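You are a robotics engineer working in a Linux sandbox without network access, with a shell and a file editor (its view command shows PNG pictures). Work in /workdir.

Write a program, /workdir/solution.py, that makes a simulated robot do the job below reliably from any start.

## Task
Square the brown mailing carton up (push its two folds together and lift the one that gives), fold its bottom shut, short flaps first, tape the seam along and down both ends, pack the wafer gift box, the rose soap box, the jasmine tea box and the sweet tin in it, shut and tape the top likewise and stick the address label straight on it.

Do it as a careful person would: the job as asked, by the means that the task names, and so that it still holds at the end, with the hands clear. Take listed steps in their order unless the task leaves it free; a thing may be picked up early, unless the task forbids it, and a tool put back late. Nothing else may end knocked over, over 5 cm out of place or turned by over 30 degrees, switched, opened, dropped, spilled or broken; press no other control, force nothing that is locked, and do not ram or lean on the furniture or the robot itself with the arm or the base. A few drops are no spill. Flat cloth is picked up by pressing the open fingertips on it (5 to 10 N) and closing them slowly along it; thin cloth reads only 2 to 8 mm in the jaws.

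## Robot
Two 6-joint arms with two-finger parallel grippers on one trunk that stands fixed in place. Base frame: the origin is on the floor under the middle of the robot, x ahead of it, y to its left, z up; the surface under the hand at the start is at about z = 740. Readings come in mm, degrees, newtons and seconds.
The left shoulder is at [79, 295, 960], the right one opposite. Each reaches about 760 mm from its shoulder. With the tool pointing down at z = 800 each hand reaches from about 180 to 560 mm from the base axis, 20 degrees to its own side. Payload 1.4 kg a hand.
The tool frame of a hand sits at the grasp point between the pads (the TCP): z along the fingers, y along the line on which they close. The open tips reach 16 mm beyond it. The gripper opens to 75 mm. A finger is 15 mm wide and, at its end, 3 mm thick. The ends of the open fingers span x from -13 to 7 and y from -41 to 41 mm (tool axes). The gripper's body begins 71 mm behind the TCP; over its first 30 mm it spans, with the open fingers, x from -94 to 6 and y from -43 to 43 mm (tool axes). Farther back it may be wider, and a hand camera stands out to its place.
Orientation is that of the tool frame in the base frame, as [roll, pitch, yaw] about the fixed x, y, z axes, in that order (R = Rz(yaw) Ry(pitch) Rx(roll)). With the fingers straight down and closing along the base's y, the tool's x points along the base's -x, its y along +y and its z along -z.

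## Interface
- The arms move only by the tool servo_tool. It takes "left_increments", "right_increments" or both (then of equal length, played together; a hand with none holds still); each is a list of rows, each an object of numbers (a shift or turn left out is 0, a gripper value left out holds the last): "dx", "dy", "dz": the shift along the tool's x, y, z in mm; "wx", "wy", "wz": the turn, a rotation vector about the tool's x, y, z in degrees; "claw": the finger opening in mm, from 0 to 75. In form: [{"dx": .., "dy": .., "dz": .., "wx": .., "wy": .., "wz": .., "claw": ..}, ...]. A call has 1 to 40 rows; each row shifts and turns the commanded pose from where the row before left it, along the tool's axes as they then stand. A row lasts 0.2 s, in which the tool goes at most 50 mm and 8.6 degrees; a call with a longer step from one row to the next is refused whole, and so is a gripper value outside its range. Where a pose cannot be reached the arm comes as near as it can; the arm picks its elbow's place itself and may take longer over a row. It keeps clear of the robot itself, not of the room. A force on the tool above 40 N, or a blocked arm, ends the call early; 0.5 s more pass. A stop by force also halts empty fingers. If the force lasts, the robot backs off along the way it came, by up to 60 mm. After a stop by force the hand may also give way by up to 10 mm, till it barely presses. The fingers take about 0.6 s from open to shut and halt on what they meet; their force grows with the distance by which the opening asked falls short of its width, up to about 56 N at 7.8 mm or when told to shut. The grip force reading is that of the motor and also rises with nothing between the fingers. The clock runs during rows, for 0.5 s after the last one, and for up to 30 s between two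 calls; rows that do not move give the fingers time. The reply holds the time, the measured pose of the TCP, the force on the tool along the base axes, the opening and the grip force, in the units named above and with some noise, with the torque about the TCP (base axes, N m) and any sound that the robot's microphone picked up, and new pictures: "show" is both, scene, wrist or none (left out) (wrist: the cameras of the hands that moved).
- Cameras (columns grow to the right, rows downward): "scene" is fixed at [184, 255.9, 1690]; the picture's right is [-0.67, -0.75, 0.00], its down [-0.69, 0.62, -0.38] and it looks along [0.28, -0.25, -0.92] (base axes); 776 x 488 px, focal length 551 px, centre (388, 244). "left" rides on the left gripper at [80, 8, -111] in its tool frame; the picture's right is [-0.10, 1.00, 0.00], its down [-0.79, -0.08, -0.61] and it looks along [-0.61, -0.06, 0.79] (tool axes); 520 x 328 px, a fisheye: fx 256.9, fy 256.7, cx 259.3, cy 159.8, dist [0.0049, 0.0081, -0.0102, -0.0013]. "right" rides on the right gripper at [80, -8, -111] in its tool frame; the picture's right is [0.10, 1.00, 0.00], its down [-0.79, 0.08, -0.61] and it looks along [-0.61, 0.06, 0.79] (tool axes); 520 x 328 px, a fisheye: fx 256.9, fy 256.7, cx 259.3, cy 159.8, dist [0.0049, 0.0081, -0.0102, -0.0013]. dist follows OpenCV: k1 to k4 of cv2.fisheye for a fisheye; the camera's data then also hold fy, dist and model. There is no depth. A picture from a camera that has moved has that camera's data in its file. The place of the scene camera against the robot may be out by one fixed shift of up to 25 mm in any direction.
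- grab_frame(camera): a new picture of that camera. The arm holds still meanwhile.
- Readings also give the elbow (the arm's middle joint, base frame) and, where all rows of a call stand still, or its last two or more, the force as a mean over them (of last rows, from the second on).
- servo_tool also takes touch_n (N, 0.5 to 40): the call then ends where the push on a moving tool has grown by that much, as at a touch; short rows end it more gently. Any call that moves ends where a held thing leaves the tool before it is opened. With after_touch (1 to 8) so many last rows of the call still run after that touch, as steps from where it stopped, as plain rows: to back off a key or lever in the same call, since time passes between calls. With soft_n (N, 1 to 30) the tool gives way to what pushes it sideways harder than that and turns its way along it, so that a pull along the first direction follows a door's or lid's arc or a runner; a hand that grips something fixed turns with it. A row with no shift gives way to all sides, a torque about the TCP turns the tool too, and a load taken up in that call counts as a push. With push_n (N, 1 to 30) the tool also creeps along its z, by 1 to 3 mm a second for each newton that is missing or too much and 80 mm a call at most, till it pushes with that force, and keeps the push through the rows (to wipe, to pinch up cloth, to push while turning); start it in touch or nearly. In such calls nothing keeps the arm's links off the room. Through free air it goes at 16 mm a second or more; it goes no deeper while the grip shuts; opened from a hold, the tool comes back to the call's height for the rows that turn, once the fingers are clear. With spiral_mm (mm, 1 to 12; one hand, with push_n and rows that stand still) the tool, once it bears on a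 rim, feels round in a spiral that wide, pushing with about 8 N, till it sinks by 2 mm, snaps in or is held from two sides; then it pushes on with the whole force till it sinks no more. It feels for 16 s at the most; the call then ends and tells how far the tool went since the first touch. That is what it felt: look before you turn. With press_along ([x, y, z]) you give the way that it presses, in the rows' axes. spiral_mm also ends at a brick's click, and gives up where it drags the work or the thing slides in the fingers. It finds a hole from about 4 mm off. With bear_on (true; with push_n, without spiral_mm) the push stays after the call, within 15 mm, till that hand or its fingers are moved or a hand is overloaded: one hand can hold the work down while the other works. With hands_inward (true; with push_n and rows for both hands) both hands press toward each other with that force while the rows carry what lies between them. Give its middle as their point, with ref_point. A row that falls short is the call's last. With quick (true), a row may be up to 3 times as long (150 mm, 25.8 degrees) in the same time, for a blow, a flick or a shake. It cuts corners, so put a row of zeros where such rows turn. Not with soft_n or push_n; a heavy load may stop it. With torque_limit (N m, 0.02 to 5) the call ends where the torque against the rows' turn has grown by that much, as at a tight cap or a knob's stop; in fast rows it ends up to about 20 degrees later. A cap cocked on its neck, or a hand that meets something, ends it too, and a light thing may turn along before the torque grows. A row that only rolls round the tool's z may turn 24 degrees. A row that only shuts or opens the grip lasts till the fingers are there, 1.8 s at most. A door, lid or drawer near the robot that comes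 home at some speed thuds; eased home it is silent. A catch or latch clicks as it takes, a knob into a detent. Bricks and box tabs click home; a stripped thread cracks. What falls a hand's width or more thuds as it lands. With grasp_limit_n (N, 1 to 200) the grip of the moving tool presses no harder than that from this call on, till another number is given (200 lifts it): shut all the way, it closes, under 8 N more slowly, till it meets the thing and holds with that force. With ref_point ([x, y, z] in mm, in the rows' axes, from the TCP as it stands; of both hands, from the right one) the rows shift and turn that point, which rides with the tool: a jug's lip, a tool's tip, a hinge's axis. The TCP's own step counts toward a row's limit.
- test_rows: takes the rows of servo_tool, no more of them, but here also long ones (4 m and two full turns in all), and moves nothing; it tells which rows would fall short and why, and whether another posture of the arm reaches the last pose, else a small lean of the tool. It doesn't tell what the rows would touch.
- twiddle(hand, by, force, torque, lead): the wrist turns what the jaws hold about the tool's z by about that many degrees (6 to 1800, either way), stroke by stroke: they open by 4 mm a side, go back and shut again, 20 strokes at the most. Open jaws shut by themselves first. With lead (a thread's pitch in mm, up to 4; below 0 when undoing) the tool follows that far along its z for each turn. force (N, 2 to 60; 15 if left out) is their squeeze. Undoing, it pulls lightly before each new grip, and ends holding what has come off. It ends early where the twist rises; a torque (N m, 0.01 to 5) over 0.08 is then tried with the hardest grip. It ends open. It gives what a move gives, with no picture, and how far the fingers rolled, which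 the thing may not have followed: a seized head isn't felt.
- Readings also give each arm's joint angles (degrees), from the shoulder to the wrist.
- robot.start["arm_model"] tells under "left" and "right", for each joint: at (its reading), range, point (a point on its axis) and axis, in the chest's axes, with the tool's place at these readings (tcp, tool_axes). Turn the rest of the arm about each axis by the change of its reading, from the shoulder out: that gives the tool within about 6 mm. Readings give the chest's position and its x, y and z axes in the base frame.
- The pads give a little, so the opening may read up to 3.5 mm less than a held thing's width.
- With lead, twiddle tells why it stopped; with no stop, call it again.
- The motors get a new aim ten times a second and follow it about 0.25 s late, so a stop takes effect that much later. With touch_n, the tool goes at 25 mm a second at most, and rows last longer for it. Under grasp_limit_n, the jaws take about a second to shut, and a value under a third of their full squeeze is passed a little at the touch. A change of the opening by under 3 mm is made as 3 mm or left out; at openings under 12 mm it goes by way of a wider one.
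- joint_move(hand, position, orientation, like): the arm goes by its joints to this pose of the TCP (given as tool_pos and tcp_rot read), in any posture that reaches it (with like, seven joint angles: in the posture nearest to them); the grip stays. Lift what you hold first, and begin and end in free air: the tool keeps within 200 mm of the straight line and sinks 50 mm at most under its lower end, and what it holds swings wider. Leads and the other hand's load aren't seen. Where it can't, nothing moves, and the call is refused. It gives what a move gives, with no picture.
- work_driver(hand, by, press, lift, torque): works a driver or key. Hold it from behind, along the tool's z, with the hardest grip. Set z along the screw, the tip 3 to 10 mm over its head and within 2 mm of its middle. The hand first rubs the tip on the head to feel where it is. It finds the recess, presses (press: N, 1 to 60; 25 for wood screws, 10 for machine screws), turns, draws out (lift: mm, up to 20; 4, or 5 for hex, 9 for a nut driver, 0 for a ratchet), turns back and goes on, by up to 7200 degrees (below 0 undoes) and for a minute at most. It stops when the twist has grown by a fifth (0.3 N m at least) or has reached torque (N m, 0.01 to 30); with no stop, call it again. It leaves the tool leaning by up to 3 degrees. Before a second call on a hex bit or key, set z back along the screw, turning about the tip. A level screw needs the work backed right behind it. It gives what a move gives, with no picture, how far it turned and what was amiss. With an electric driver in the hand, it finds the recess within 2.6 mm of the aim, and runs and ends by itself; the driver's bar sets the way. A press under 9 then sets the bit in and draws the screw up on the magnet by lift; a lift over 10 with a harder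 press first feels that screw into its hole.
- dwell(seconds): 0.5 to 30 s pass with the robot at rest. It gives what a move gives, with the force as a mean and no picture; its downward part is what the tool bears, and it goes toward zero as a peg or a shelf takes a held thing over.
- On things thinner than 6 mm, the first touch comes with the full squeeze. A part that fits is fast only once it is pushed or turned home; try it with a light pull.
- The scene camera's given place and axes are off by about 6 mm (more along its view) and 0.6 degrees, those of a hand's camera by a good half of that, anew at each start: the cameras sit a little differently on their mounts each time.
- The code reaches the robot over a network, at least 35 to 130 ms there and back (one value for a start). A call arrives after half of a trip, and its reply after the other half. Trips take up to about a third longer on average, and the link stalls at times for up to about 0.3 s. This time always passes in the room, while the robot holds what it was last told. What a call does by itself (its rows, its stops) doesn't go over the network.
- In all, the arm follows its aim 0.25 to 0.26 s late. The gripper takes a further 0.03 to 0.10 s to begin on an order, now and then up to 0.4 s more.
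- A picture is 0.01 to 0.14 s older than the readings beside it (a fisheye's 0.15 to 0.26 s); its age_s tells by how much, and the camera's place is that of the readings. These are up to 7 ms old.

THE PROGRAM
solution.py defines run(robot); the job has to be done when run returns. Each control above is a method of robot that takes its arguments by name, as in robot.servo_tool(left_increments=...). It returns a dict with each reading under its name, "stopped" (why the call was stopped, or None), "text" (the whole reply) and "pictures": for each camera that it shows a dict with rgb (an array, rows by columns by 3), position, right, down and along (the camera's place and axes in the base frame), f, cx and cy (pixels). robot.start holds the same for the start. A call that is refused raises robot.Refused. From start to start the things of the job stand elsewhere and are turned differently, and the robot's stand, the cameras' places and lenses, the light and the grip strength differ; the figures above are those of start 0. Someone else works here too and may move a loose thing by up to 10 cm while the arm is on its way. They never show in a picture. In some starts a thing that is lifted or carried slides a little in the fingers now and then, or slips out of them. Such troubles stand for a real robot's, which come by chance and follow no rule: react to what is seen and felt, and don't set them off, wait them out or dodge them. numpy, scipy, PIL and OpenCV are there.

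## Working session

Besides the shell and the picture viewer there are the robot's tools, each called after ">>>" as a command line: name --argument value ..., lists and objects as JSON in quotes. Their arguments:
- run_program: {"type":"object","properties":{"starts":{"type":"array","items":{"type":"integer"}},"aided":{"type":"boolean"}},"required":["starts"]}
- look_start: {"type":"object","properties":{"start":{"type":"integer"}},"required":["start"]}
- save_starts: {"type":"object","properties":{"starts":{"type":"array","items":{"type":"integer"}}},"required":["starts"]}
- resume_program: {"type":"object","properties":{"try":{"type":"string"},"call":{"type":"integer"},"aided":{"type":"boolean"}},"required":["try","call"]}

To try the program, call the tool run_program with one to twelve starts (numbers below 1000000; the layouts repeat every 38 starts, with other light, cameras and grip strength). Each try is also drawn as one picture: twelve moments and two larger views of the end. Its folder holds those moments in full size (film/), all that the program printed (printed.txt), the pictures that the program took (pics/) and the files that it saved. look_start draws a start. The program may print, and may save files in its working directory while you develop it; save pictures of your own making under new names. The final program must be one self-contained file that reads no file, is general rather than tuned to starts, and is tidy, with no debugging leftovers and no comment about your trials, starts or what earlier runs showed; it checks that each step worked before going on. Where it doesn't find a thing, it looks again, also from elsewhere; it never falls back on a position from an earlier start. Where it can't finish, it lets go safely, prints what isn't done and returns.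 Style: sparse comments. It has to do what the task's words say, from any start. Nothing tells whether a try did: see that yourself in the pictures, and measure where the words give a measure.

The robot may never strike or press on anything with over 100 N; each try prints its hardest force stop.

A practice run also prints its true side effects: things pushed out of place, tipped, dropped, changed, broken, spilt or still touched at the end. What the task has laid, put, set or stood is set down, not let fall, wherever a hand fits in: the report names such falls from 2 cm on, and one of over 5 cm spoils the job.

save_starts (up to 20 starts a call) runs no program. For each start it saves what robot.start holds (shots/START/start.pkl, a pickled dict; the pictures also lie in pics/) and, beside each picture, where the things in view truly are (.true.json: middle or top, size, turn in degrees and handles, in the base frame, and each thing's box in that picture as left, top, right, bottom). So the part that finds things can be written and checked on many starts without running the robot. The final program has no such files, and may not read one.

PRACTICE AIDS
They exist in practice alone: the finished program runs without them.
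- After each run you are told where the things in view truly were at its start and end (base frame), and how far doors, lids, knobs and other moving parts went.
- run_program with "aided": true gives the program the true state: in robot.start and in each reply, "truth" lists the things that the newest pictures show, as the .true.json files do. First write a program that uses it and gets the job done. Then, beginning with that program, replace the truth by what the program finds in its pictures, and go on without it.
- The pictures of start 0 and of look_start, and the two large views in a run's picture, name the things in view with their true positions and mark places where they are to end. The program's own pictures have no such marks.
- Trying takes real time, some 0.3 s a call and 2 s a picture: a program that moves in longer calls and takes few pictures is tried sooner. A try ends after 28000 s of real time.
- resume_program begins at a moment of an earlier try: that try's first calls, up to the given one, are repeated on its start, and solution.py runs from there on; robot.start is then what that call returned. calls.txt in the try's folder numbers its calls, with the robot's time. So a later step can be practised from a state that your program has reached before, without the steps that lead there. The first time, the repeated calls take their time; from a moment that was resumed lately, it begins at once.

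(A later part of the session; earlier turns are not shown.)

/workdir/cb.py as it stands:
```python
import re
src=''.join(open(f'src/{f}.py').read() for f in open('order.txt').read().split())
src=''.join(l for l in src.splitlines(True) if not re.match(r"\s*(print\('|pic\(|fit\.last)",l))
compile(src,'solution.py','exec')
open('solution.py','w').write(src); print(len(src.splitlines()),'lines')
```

```bash
cd /workdir && cat /tmp/un.py
```

```text
import ast,collections
src=open('solution.py').read(); t=ast.parse(src)
loads=collections.Counter()
for n in ast.walk(t):
    if isinstance(n,ast.Name) and isinstance(n.ctx,ast.Load): loads[n.id]+=1
    if isinstance(n,ast.Attribute) and isinstance(n.ctx,ast.Load): loads[n.attr]+=1
for n in ast.walk(t):
    if isinstance(n,(ast.FunctionDef,ast.ClassDef)) and not loads[n.name] and not n.name.startswith('__'): print('unused def',n.name)
    if isinstance(n,ast.FunctionDef):
        st={x.id for x in ast.walk(n) if isinstance(x,ast.Name) and isinstance(x.ctx,ast.Store)}|{a.arg for a in n.args.args}
        ld={x.id for x in ast.walk(n) if isinstance(x,ast.Name) and isinstance(x.ctx,ast.Load)}
        if st-ld-{'_','self'}: print(n.name,st-ld-{'_','self'})
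    if isinstance(n,ast.Attribute) and isinstance(n.ctx,ast.Store) and not loads[n.attr]: print('attr',n.attr)
for n in t.body:
    for x in ast.walk(n) if isinstance(n,ast.Assign) else ():
        if isinstance(x,ast.Name) and isinstance(x.ctx,ast.Store) and not loads[x.id]: print('const',x.id)
    if isinstance(n,(ast.Import,ast.ImportFrom)):
        for a in n.names:
            if not loads[a.asname or a.name]: print('import',a.name)
print([ (i+1,len(l)) for i,l in enumerate(src.splitlines()) if len(l)>140])
```

```bash
cd /workdir && export OMP_NUM_THREADS=1 && python3 cb.py && python3 /tmp/un.py && sed -n 1,430p solution.py
```

```text
2274 lines
unused def run
[]
"""Makes up a mailing carton, packs it, tapes it and labels it."""
from contextlib import suppress
from itertools import product

import cv2
import numpy as np
from scipy import ndimage
from scipy.optimize import least_squares
from scipy.sparse.csgraph import dijkstra
from scipy.spatial.transform import Rotation

LEFT, RIGHT = HANDS = ("left", "right")
OTHER = {LEFT: RIGHT, RIGHT: LEFT}
SIDE = {LEFT: 1.0, RIGHT: -1.0}
UP = np.array([0.0, 0.0, 1.0])
DOWN = np.diag([-1.0, 1.0, -1.0])
TABLE = 740.0


class Trouble(Exception):
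    """A step did not work out."""


# ---------------------------------------------------------------- geometry

def vec(*a):
    return np.array(a, float)


def norm(v):
    return np.sqrt(np.einsum("...i,...i", v, v))


def unit(v):
    v = np.asarray(v, float)
    return v / np.maximum(norm(v), 1e-12)[..., None]


def cos(deg):
    return np.cos(np.radians(deg))


def sin(deg):
    return np.sin(np.radians(deg))


def atan(y, x):
    return np.degrees(np.arctan2(y, x))


def wrap(a, period=360.0):
    return (a + period / 2) % period - period / 2


def spin(axis, deg):
    i, j = (axis + 1) % 3, (axis + 2) % 3
    R = np.zeros(np.shape(deg) + (3, 3))
    R[..., axis, axis] = 1
    R[..., i, i] = R[..., j, j] = cos(deg)
    R[..., j, i] = sin(deg)
    R[..., i, j] = -R[..., j, i]
    return R


def rx(deg):
    return spin(0, deg)


def ry(deg):
    return spin(1, deg)


def rz(deg):
    return spin(2, deg)


def turned(w):
    return Rotation.from_rotvec(np.radians(w)).as_matrix()


def rotvec(R):
    return np.degrees(Rotation.from_matrix(R).as_rotvec())


def pose(p=(0, 0, 0), R=np.eye(3)):
    T = np.zeros(np.broadcast_shapes(np.shape(p)[:-1], R.shape[:-2]) + (4, 4))
    T[..., :3, :3], T[..., :3, 3], T[..., 3, 3] = R, p, 1
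    return T


def inv(T):
    return np.linalg.inv(T)


def apply(T, p):
    return np.asarray(p, float) @ T[..., :3, :3].swapaxes(-1, -2) + (T[..., None, :3, 3] if T.ndim > 2 else T[:3, 3])


def shifted(T, d):
    return pose(d) @ T


def raised(T, height):
    return shifted(T, UP * height)


def about(p, R):
    return pose(p, R) @ pose(-np.asarray(p, float))


def heading(T):
    return atan(T[1, 0], T[0, 0])


def placed(x, y, yaw):
    return pose(np.stack(np.broadcast_arrays(x, y, TABLE), -1), rz(yaw))


def blend(A, B, s):
    s = np.asarray(s, float)[..., None]
    return pose(A[:3, 3] * (1 - s) + B[:3, 3] * s, A[:3, :3] @ turned(rotvec(A[:3, :3].T @ B[:3, :3]) * s))


def apart(A, B):
    return norm(A[:3, 3] - B[:3, 3]), norm(rotvec(A[:3, :3].T @ B[:3, :3]))


def axes(z, x):
    """Tool axes with the fingers along z and the camera's side as near to x as may be."""
    z = unit(z)
    x = unit(np.asarray(x, float) - z * np.dot(x, z))
    return np.column_stack([x, np.cross(z, x), z])


def down(yaw=0.0, lean=0.0, roll=0.0):
    """Fingers down, the camera behind them as seen along yaw; the tips lean ahead and roll to the left."""
    return rz(yaw) @ ry(-lean) @ rx(roll) @ DOWN


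def tips(p, R):
    """The tool pose that has the middle between the fingertips at p."""
    return pose(p, R) @ pose((2, 0, -16))


# ---------------------------------------------------------------- arm model

UPPER, FORE, WRIST = 264.0, float(np.hypot(245, 60)), 74.0
FORE_BEND = atan(60, 245)
TOOL = vec(44, 0, 166.3)
Q_LOW = vec(-147, -87, 22, -87, 3, -116)
Q_HIGH = vec(147, 117, 174, 87, 177, 116)
STIFFNESS = vec(80, 80, 80, 10, 10, 10) * 1000 * np.pi / 180


def chain(hand, q):
    """Tool pose, and the place and axis of each joint."""
    q1, q2, q3, q4, q5, q6 = np.moveaxis(np.asarray(q, float), -1, 0)
    R1 = rz(q1)
    base = vec(60, 300 * SIDE[hand], 960) + 0 * R1[..., 0]
    shoulder = base + 20 * R1[..., 0]
    elbow = shoulder + UPPER * (R1 @ ry(q2))[..., 2]
    wrist = elbow + FORE * (R1 @ ry(q2 + q3 - FORE_BEND))[..., 2]
    R4 = R1 @ ry(q2 + q3 + q4 - 180)
    cross = wrist - WRIST * R4[..., 2]
    R = R4 @ rx(90 - q5) @ rz(-q6) @ DOWN
    places = np.stack([base, shoulder, elbow, wrist, cross, cross], -2)
    turns = np.stack([R1[..., 2], R1[..., 1], R1[..., 1], R1[..., 1], -R4[..., 0], R[..., 2]], -2)
    return pose(cross + R @ TOOL, R), places, turns


def solve(hand, T):
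    """Joint angles for poses, and by how many degrees they stay inside their ranges."""
    T = np.asarray(T)
    R = T[..., :3, :3]
    x, y, z = np.moveaxis(T[..., :3, 3] - R @ TOOL - vec(60, 300 * SIDE[hand], 960), -1, 0)
    q1 = atan(y, x)
    M = rz(-q1) @ R @ DOWN
    roll = np.degrees(np.arcsin(np.clip(-M[..., 1, 2], -1, 1)))
    pitch = wrap(atan(M[..., 0, 2], M[..., 2, 2]) + 60) - 60
    r, z = np.hypot(x, y) - 20 + WRIST * sin(pitch), z + WRIST * cos(pitch)
    reach = np.hypot(r, z)
    bend = np.degrees(np.arccos(np.clip((reach ** 2 - UPPER ** 2 - FORE ** 2) / (2 * UPPER * FORE), -1, cos(10))))
    q2 = atan(r, z) - atan(FORE * sin(bend), UPPER + FORE * cos(bend))
    q3 = bend + FORE_BEND
    q = np.stack([q1, q2, q3, pitch + 180 - q2 - q3, 90 - roll, -atan(M[..., 1, 0], M[..., 1, 1])], -1)
    return q, np.minimum(np.minimum(q - Q_LOW, Q_HIGH - q).min(-1), (UPPER + FORE - 3 - reach) * 0.7)


def wind_up(hand, q, force, at):
    """How far the soft joints must be led for the tool to exert a force at one of its points."""
    T, places, turns = chain(hand, q)
    point = T[..., :3, 3] + T[..., :3, :3] @ np.asarray(at, float)
    return (turns * np.cross(point[..., None, :] - places, np.asarray(force, float))).sum(-1) / STIFFNESS


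def pressing(hand, T, force, at=(-2, 0, 14)):
    q = solve(hand, T)[0]
    return chain(hand, q + wind_up(hand, q, force, at))[0]


def read_pose(reply, hand):
    R = Rotation.from_euler("xyz", reply[hand + "_tcp_rot"], degrees=True).as_matrix()
    return pose(reply[hand + "_tool_pos"], R)


# ---------------------------------------------------------------- pictures

# Hue and its tolerance in degrees, range of saturation, range of brightness.
COLOURS = {"card": (31, 11, 0.27, 0.85, 0.1, 2), "tape": (33, 15, 0.22, 2, 0.12, 2),
           "table": (112, 36, 0.1, 0.5, 0.12, 2), "red": (6, 12, 0.28, 2, 0.15, 2),
           "yellow": (55, 11, 0.45, 2, 0.15, 2), "pink": (-20, 30, 0.09, 0.5, 0.2, 2),
           "teal": (170, 22, 0.14, 2, 0.1, 2), "white": (0, 999, -1, 0.14, 0.66, 2),
           "paper": (32, 24, 0.04, 0.2, 0.64, 2), "grey": (0, 999, -1, 0.17, -1, 0.5),
           "dark": (0, 999, -1, 2, -1, 0.33), "black": (0, 999, -1, 2, -1, 0.25),
           "shiny red": (9, 15, 0.27, 2, 0.15, 2), "steel": (0, 999, -1, 0.11, 0.25, 2)}
GLOSSY = ("yellow", "pink", "teal")


class View:
    """A picture with its camera; T takes camera axes (right, down, along) to the base frame."""

    def __init__(self, pic, gain=1.0):
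        self.rgb = np.float32(pic["rgb"] * (gain / 255))
        u, _, vt = np.linalg.svd(np.column_stack([pic["right"], pic["down"], pic["along"]]))
        self.T = self.given = pose(pic["position"], u @ vt)
        self.f = vec(pic["f"], pic.get("fy", pic["f"]))
        self.c = vec(pic["cx"], pic["cy"])
        self.k = np.array(pic["dist"], float) if pic.get("model") == "fisheye" else None
        self.h, self.w = self.rgb.shape[:2]
        self.hsv = cv2.cvtColor(cv2.GaussianBlur(self.rgb, (0, 0), 0.7), cv2.COLOR_RGB2HSV)
        self.clear = np.ones((self.h, self.w), np.float32)
        if self.k is not None:
            self.clear[norm(np.indices((self.w, self.h)).T - self.c) > 272] = 0
        self.maps = {}

    def bent(self, t):
        k, t2 = self.k, t * t
        return t * (1 + t2 * (k[0] + t2 * (k[1] + t2 * (k[2] + t2 * k[3]))))

    def pixels(self, c):
        if self.k is None:
            return c[..., :2] / np.maximum(c[..., 2:], 1e-3) * self.f + self.c
        r = np.maximum(np.hypot(c[..., 0], c[..., 1]), 1e-9)
        t = np.arctan2(r, c[..., 2])
        d = self.bent(np.minimum(t, 1.3)) + np.maximum(t - 1.3, 0)
        return c[..., :2] * (d / r)[..., None] * self.f + self.c

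    def project(self, p):
        return self.pixels(apply(inv(self.T), p))

    def rays(self, px):
        n = (np.asarray(px, float) - self.c) / self.f
        if self.k is None:
            return unit(np.concatenate([n, np.ones(n.shape[:-1] + (1,))], -1))
        grid = np.linspace(0, 1.35, 400)
        t = np.interp(norm(n), self.bent(grid), grid)[..., None]
        return np.concatenate([unit(n) * np.sin(t), np.cos(t)], -1)

    def likeness(self, colour):
        """Glare on a glossy thing counts for its colour where the two hang together, and elsewhere not against it."""
        if colour not in self.maps:
            hue, spread, s_low, s_high, v_low, v_high = COLOURS[colour]
            h, s, v = np.moveaxis(self.hsv, -1, 0)
            paled = np.maximum(v / 0.6 * (colour in GLOSSY), 1)
            inside = [(spread - np.abs(wrap(h - hue))) / 6, (s * paled - s_low) / 0.06, (s_high - s) / 0.06,
                      (v - v_low) / 0.06, (v_high - v) / 0.06]
            like = np.clip(np.min(inside, 0) + 0.5, 0, 1)
            if colour in GLOSSY:
                glare = (v > 0.62) & ((s < 0.17 * v * v) | (inside[0] > 0) & (s < s_low + 0.03))
                patches = ndimage.label(glare | (like > 0.5))[0].ravel()
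                tinted = np.bincount(patches, like.ravel() > 0.7) > 0.12 * np.bincount(patches)
                like = np.maximum(like, glare * np.where(tinted[patches].reshape(v.shape), 1, 0.34 * (v > 0.8)))
            self.maps[colour] = np.float32(like)
        return self.maps[colour]

    def silhouette(self, hulls):
        mask = np.zeros((self.h, self.w), np.float32)
        for points in hulls:
            cv2.fillConvexPoly(mask, cv2.convexHull(np.int32(np.clip(self.project(points), -3000, 3000))), 1)
        return mask

    def hide_part(self, part):
        rays = self.rays(np.indices((self.w // 4, self.h // 4)).T * 4 + 1.5) @ self.T[:3, :3].T
        self.clear *= cv2.resize(np.float32(np.isinf(part.hit(self.T[:3, 3], rays))), (self.w, self.h))

    def hide_balls(self, middles, radii):
        for p, r in zip(apply(inv(self.T), middles), radii):
            if p[2] > 0.3 * norm(p):
                at = np.clip(self.pixels(p), -3000, 3000)
                cv2.circle(self.clear, (int(at[0]), int(at[1])), int(self.f[0] * (r + 5) / max(p[2], r)), 0, -1)

    def evidence(self, colour, points):
        """From 1 where the points show the colour to -0.5 where they do not; 0 where they are hidden."""
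        px = self.project(points)
        return (1.5 * sample(self.likeness(colour), px) - 0.5) * sample(self.clear, px)


def sample(image, px):
    flat = np.float32(np.clip(px, -9, 3000)).reshape(-1, 2)
    padded = np.resize(flat, (len(flat) // 512 + 1, 512, 2))
    values = cv2.remap(image, padded, None, cv2.INTER_LINEAR).reshape((-1,) + image.shape[2:])
    return values[:len(flat)].reshape(px.shape[:-1] + image.shape[2:])


class Prism:
    """A convex part of a thing: an outline in its own x-y plane, drawn out along z."""

    def __init__(self, outline, low, high, colour, rings=(0, 1), uprights=True, only=None):
        outline, n = np.array(outline, float), len(outline)
        ring = [np.c_[outline, np.full(n, z)] for z in (low, high)]
        sides = unit(np.cross(np.roll(ring[0], -1, 0) - ring[0], UP))
        self.colour, self.corners = colour, np.vstack(ring)
        self.normals = np.vstack([sides, -UP, UP])
        self.offsets = np.r_[(sides * ring[0]).sum(1), -low, high]
        edges = [(ring[k][i], ring[k][(i + 1) % n], (i, n + k)) for k in rings for i in only or range(n)]
        edges += [(ring[0][i], ring[1][i], ((i - 1) % n, i)) for i in range(n * uprights)]
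        points = [(a + (b - a) * (i + 0.5) / count, unit(b - a), faces) for a, b, faces in edges
                  for count in [int(norm(b - a) / 8 + 0.3)] for i in range(count)]
        self.points, self.tangents, self.faces = (np.array([p[k] for p in points]) for k in range(3))

    def hit(self, origin, rays):
        """How far the rays, in the part's own axes, go before they enter it."""
        rate, room = rays @ self.normals.T, self.offsets - self.normals @ origin
        rate = np.where(np.abs(rate) < 1e-9, 1e-9, rate)
        t = room / rate
        enter, leave = np.where(rate < 0, t, 0).max(-1), np.where(rate >= 0, t, 1e9).min(-1)
        return np.where(enter < leave, enter, np.inf)


def slab(low, high, colour, **edges):
    (a, b, c), (x, y, z) = low, high
    return Prism([(a, b), (x, b), (x, y), (a, y)], c, z, colour, **edges)


def drum(middle, radius, low, high, colour, **edges):
    turn = np.linspace(0, 360, int(radius * 0.6) + 3, endpoint=False)
    return Prism(np.c_[cos(turn), sin(turn)] * radius + middle[:2], low, high, colour, **edges)


def visible_edges(view, parts, poses, others=()):
    """Points on the edges that the view shows: part, point and tangent in its axes, ray, way out, on the outline."""
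    to_camera, found = inv(view.T) @ poses, []
    for i, (part, T) in enumerate(zip(parts, to_camera)):
        if len(part.points):
            front = (part.normals @ inv(T)[:3, 3] > part.offsets)[part.faces].sum(1)
            sharp = part.normals[part.faces].prod(1).sum(1) < 0.5
            k = (front == 1) | (front == 2) & sharp
            p = apply(T, part.points[k])
            out = unit(np.cross(part.tangents[k] @ T[:3, :3].T, p))
            out *= np.where(out @ apply(T, part.corners.mean(0)) > 0, -1, 1)[:, None]
            found.append((np.full(k.sum(), i), part.points[k], part.tangents[k], p, out, front[k] == 1))
    index, points, tangents, p, out, outline = map(np.concatenate, zip(*found))
    beside, keep = unit(unit(p) + out * 1.5 / view.f[0]), p[:, 2] > 0.3 * norm(p)
    colours = np.array([part.colour for part in parts])[index]
    for i, (part, T) in enumerate([*zip(parts, poses), *others]):
        C = inv(T) @ view.T
        depth = np.where(index == i, np.inf, part.hit(C[:3, 3], beside @ C[:3, :3].T))
        keep &= depth > norm(p) + 8
        outline &= np.isinf(depth) | (colours != part.colour)
    return [a[keep] for a in (index, points, tangents, unit(p), out, outline, colours)]


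def find_edges(view, parts, poses, reach, others=()):
    """Looks for the model's edges within reach pixels: by colour from afar, by contrast from near."""
    index, points, tangents, rays, out, outline, colours = visible_edges(view, parts, poses, others)
    step = 0.5 if reach < 4 else 1.0
    s = np.arange(-reach - 3, reach + 3.01, step)
    px = view.pixels(rays[:, None] + out[:, None] * s[:, None] / view.f[0])
    like = np.zeros(px.shape[:2])
    for colour in set(colours):
        like[colours == colour] = sample(view.likeness(colour), px[colours == colour])
    k = int(3 / step)
    clear = ndimage.minimum_filter1d(sample(view.clear, px), 2 * k + 1)[:, k:-k] > 0.9
    s, rows = s[k:-k], np.arange(len(px))
    if reach < 4:
        across = out[:, None] * np.r_[s[0] - 1, s[0] - 0.5, s, s[-1] + 0.5, s[-1] + 1][:, None]
        along = np.cross(rays, out)[:, None]
        rgb = sum(sample(view.rgb, view.pixels(rays[:, None] + (across + a * along) / view.f[0])) for a in (-1.5, 0, 1.5)) / 3
        change = rgb[:, 4:] - rgb[:, :-4]
        strength = norm(change - 0.6 * change.mean(-1, keepdims=True)) / (rgb.mean((1, 2))[:, None] + 0.1) * 8
        score = strength * clear * (like[:, 1:1 - 2 * k] > 0.3) * (1 - 0.5 * (s / reach) ** 2)
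    else:
        smooth = ndimage.uniform_filter1d(like, 3)
        strength = smooth[:, 1:-5] - smooth[:, 5:-1]
        score = strength * clear * outline[:, None] * (1 - 0.35 * np.abs(s / reach))
    peak = np.clip(score.argmax(1), 1, len(s) - 2)
    peak = np.clip(peak - 1 + np.stack([strength[rows, peak + d] for d in (-1, 0, 1)]).argmax(0), 1, len(s) - 2)
    a, b, c = (strength[rows, peak + d] for d in (-1, 0, 1))
    offset = s[peak] + step * np.clip((a - c) / np.minimum(2 * (a - 2 * b + c), -1e-6), -1, 1)
    good = (score.max(1) > 0.45) & (b >= np.maximum(a, c))
    seen = unit(rays + out * offset[:, None] / view.f[0])
    expected = int((clear[:, len(s) // 2] & (outline | good)).sum())
    return (index[good], points[good], tangents[good], seen[good] * view.f[0]), expected


def edge_errors(edges, to_camera):
    index, points, tangents, seen = edges
    T = to_camera[index]
    p = np.einsum("nij,nj->ni", T[:, :3, :3], points) + T[:, :3, 3]
    return (unit(np.cross(np.einsum("nij,nj->ni", T[:, :3, :3], tangents), p)) * seen).sum(1)


def softened(errors, scale):
    return np.sign(errors) * np.sqrt(np.log1p((errors / scale) ** 2))


def fit(views, parts, place, start, leeway, reaches=(14, 8, 5, 3, 2), cameras=None, others=()):
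    """Varies the numbers that place the parts, and perhaps the cameras, till the edges lie on those in the pictures.
    Gives the numbers, the count of edge points that agree, and their share of those that should show."""
    start, leeway = vec(*start), vec(*leeway)
    u = np.zeros(len(start))
    cameras = cameras or (lambda x: [v.T for v in views])

    def errors(u):
        x = start + u * leeway
        poses = place(x)
        return np.concatenate([edge_errors(e, inv(T) @ poses) for e, T in zip(edges, cameras(x))])

    for reach in reaches:
        poses = place(start + u * leeway)
        edges, expected = zip(*[find_edges(v, parts, poses, reach, others) for v in views])
        u = least_squares(lambda u: np.r_[softened(errors(u), 0.2 + reach / 4), 2 * u], u, max_nfev=4).x
        for v, T in zip(views, cameras(start + u * leeway)):
            v.T = T
    agree = int((np.abs(errors(u)) < max(1.3, reaches[-1] / 2)).sum())
    return start + u * leeway, agree, agree / max(sum(expected), 1)


# ---------------------------------------------------------------- clearance
```

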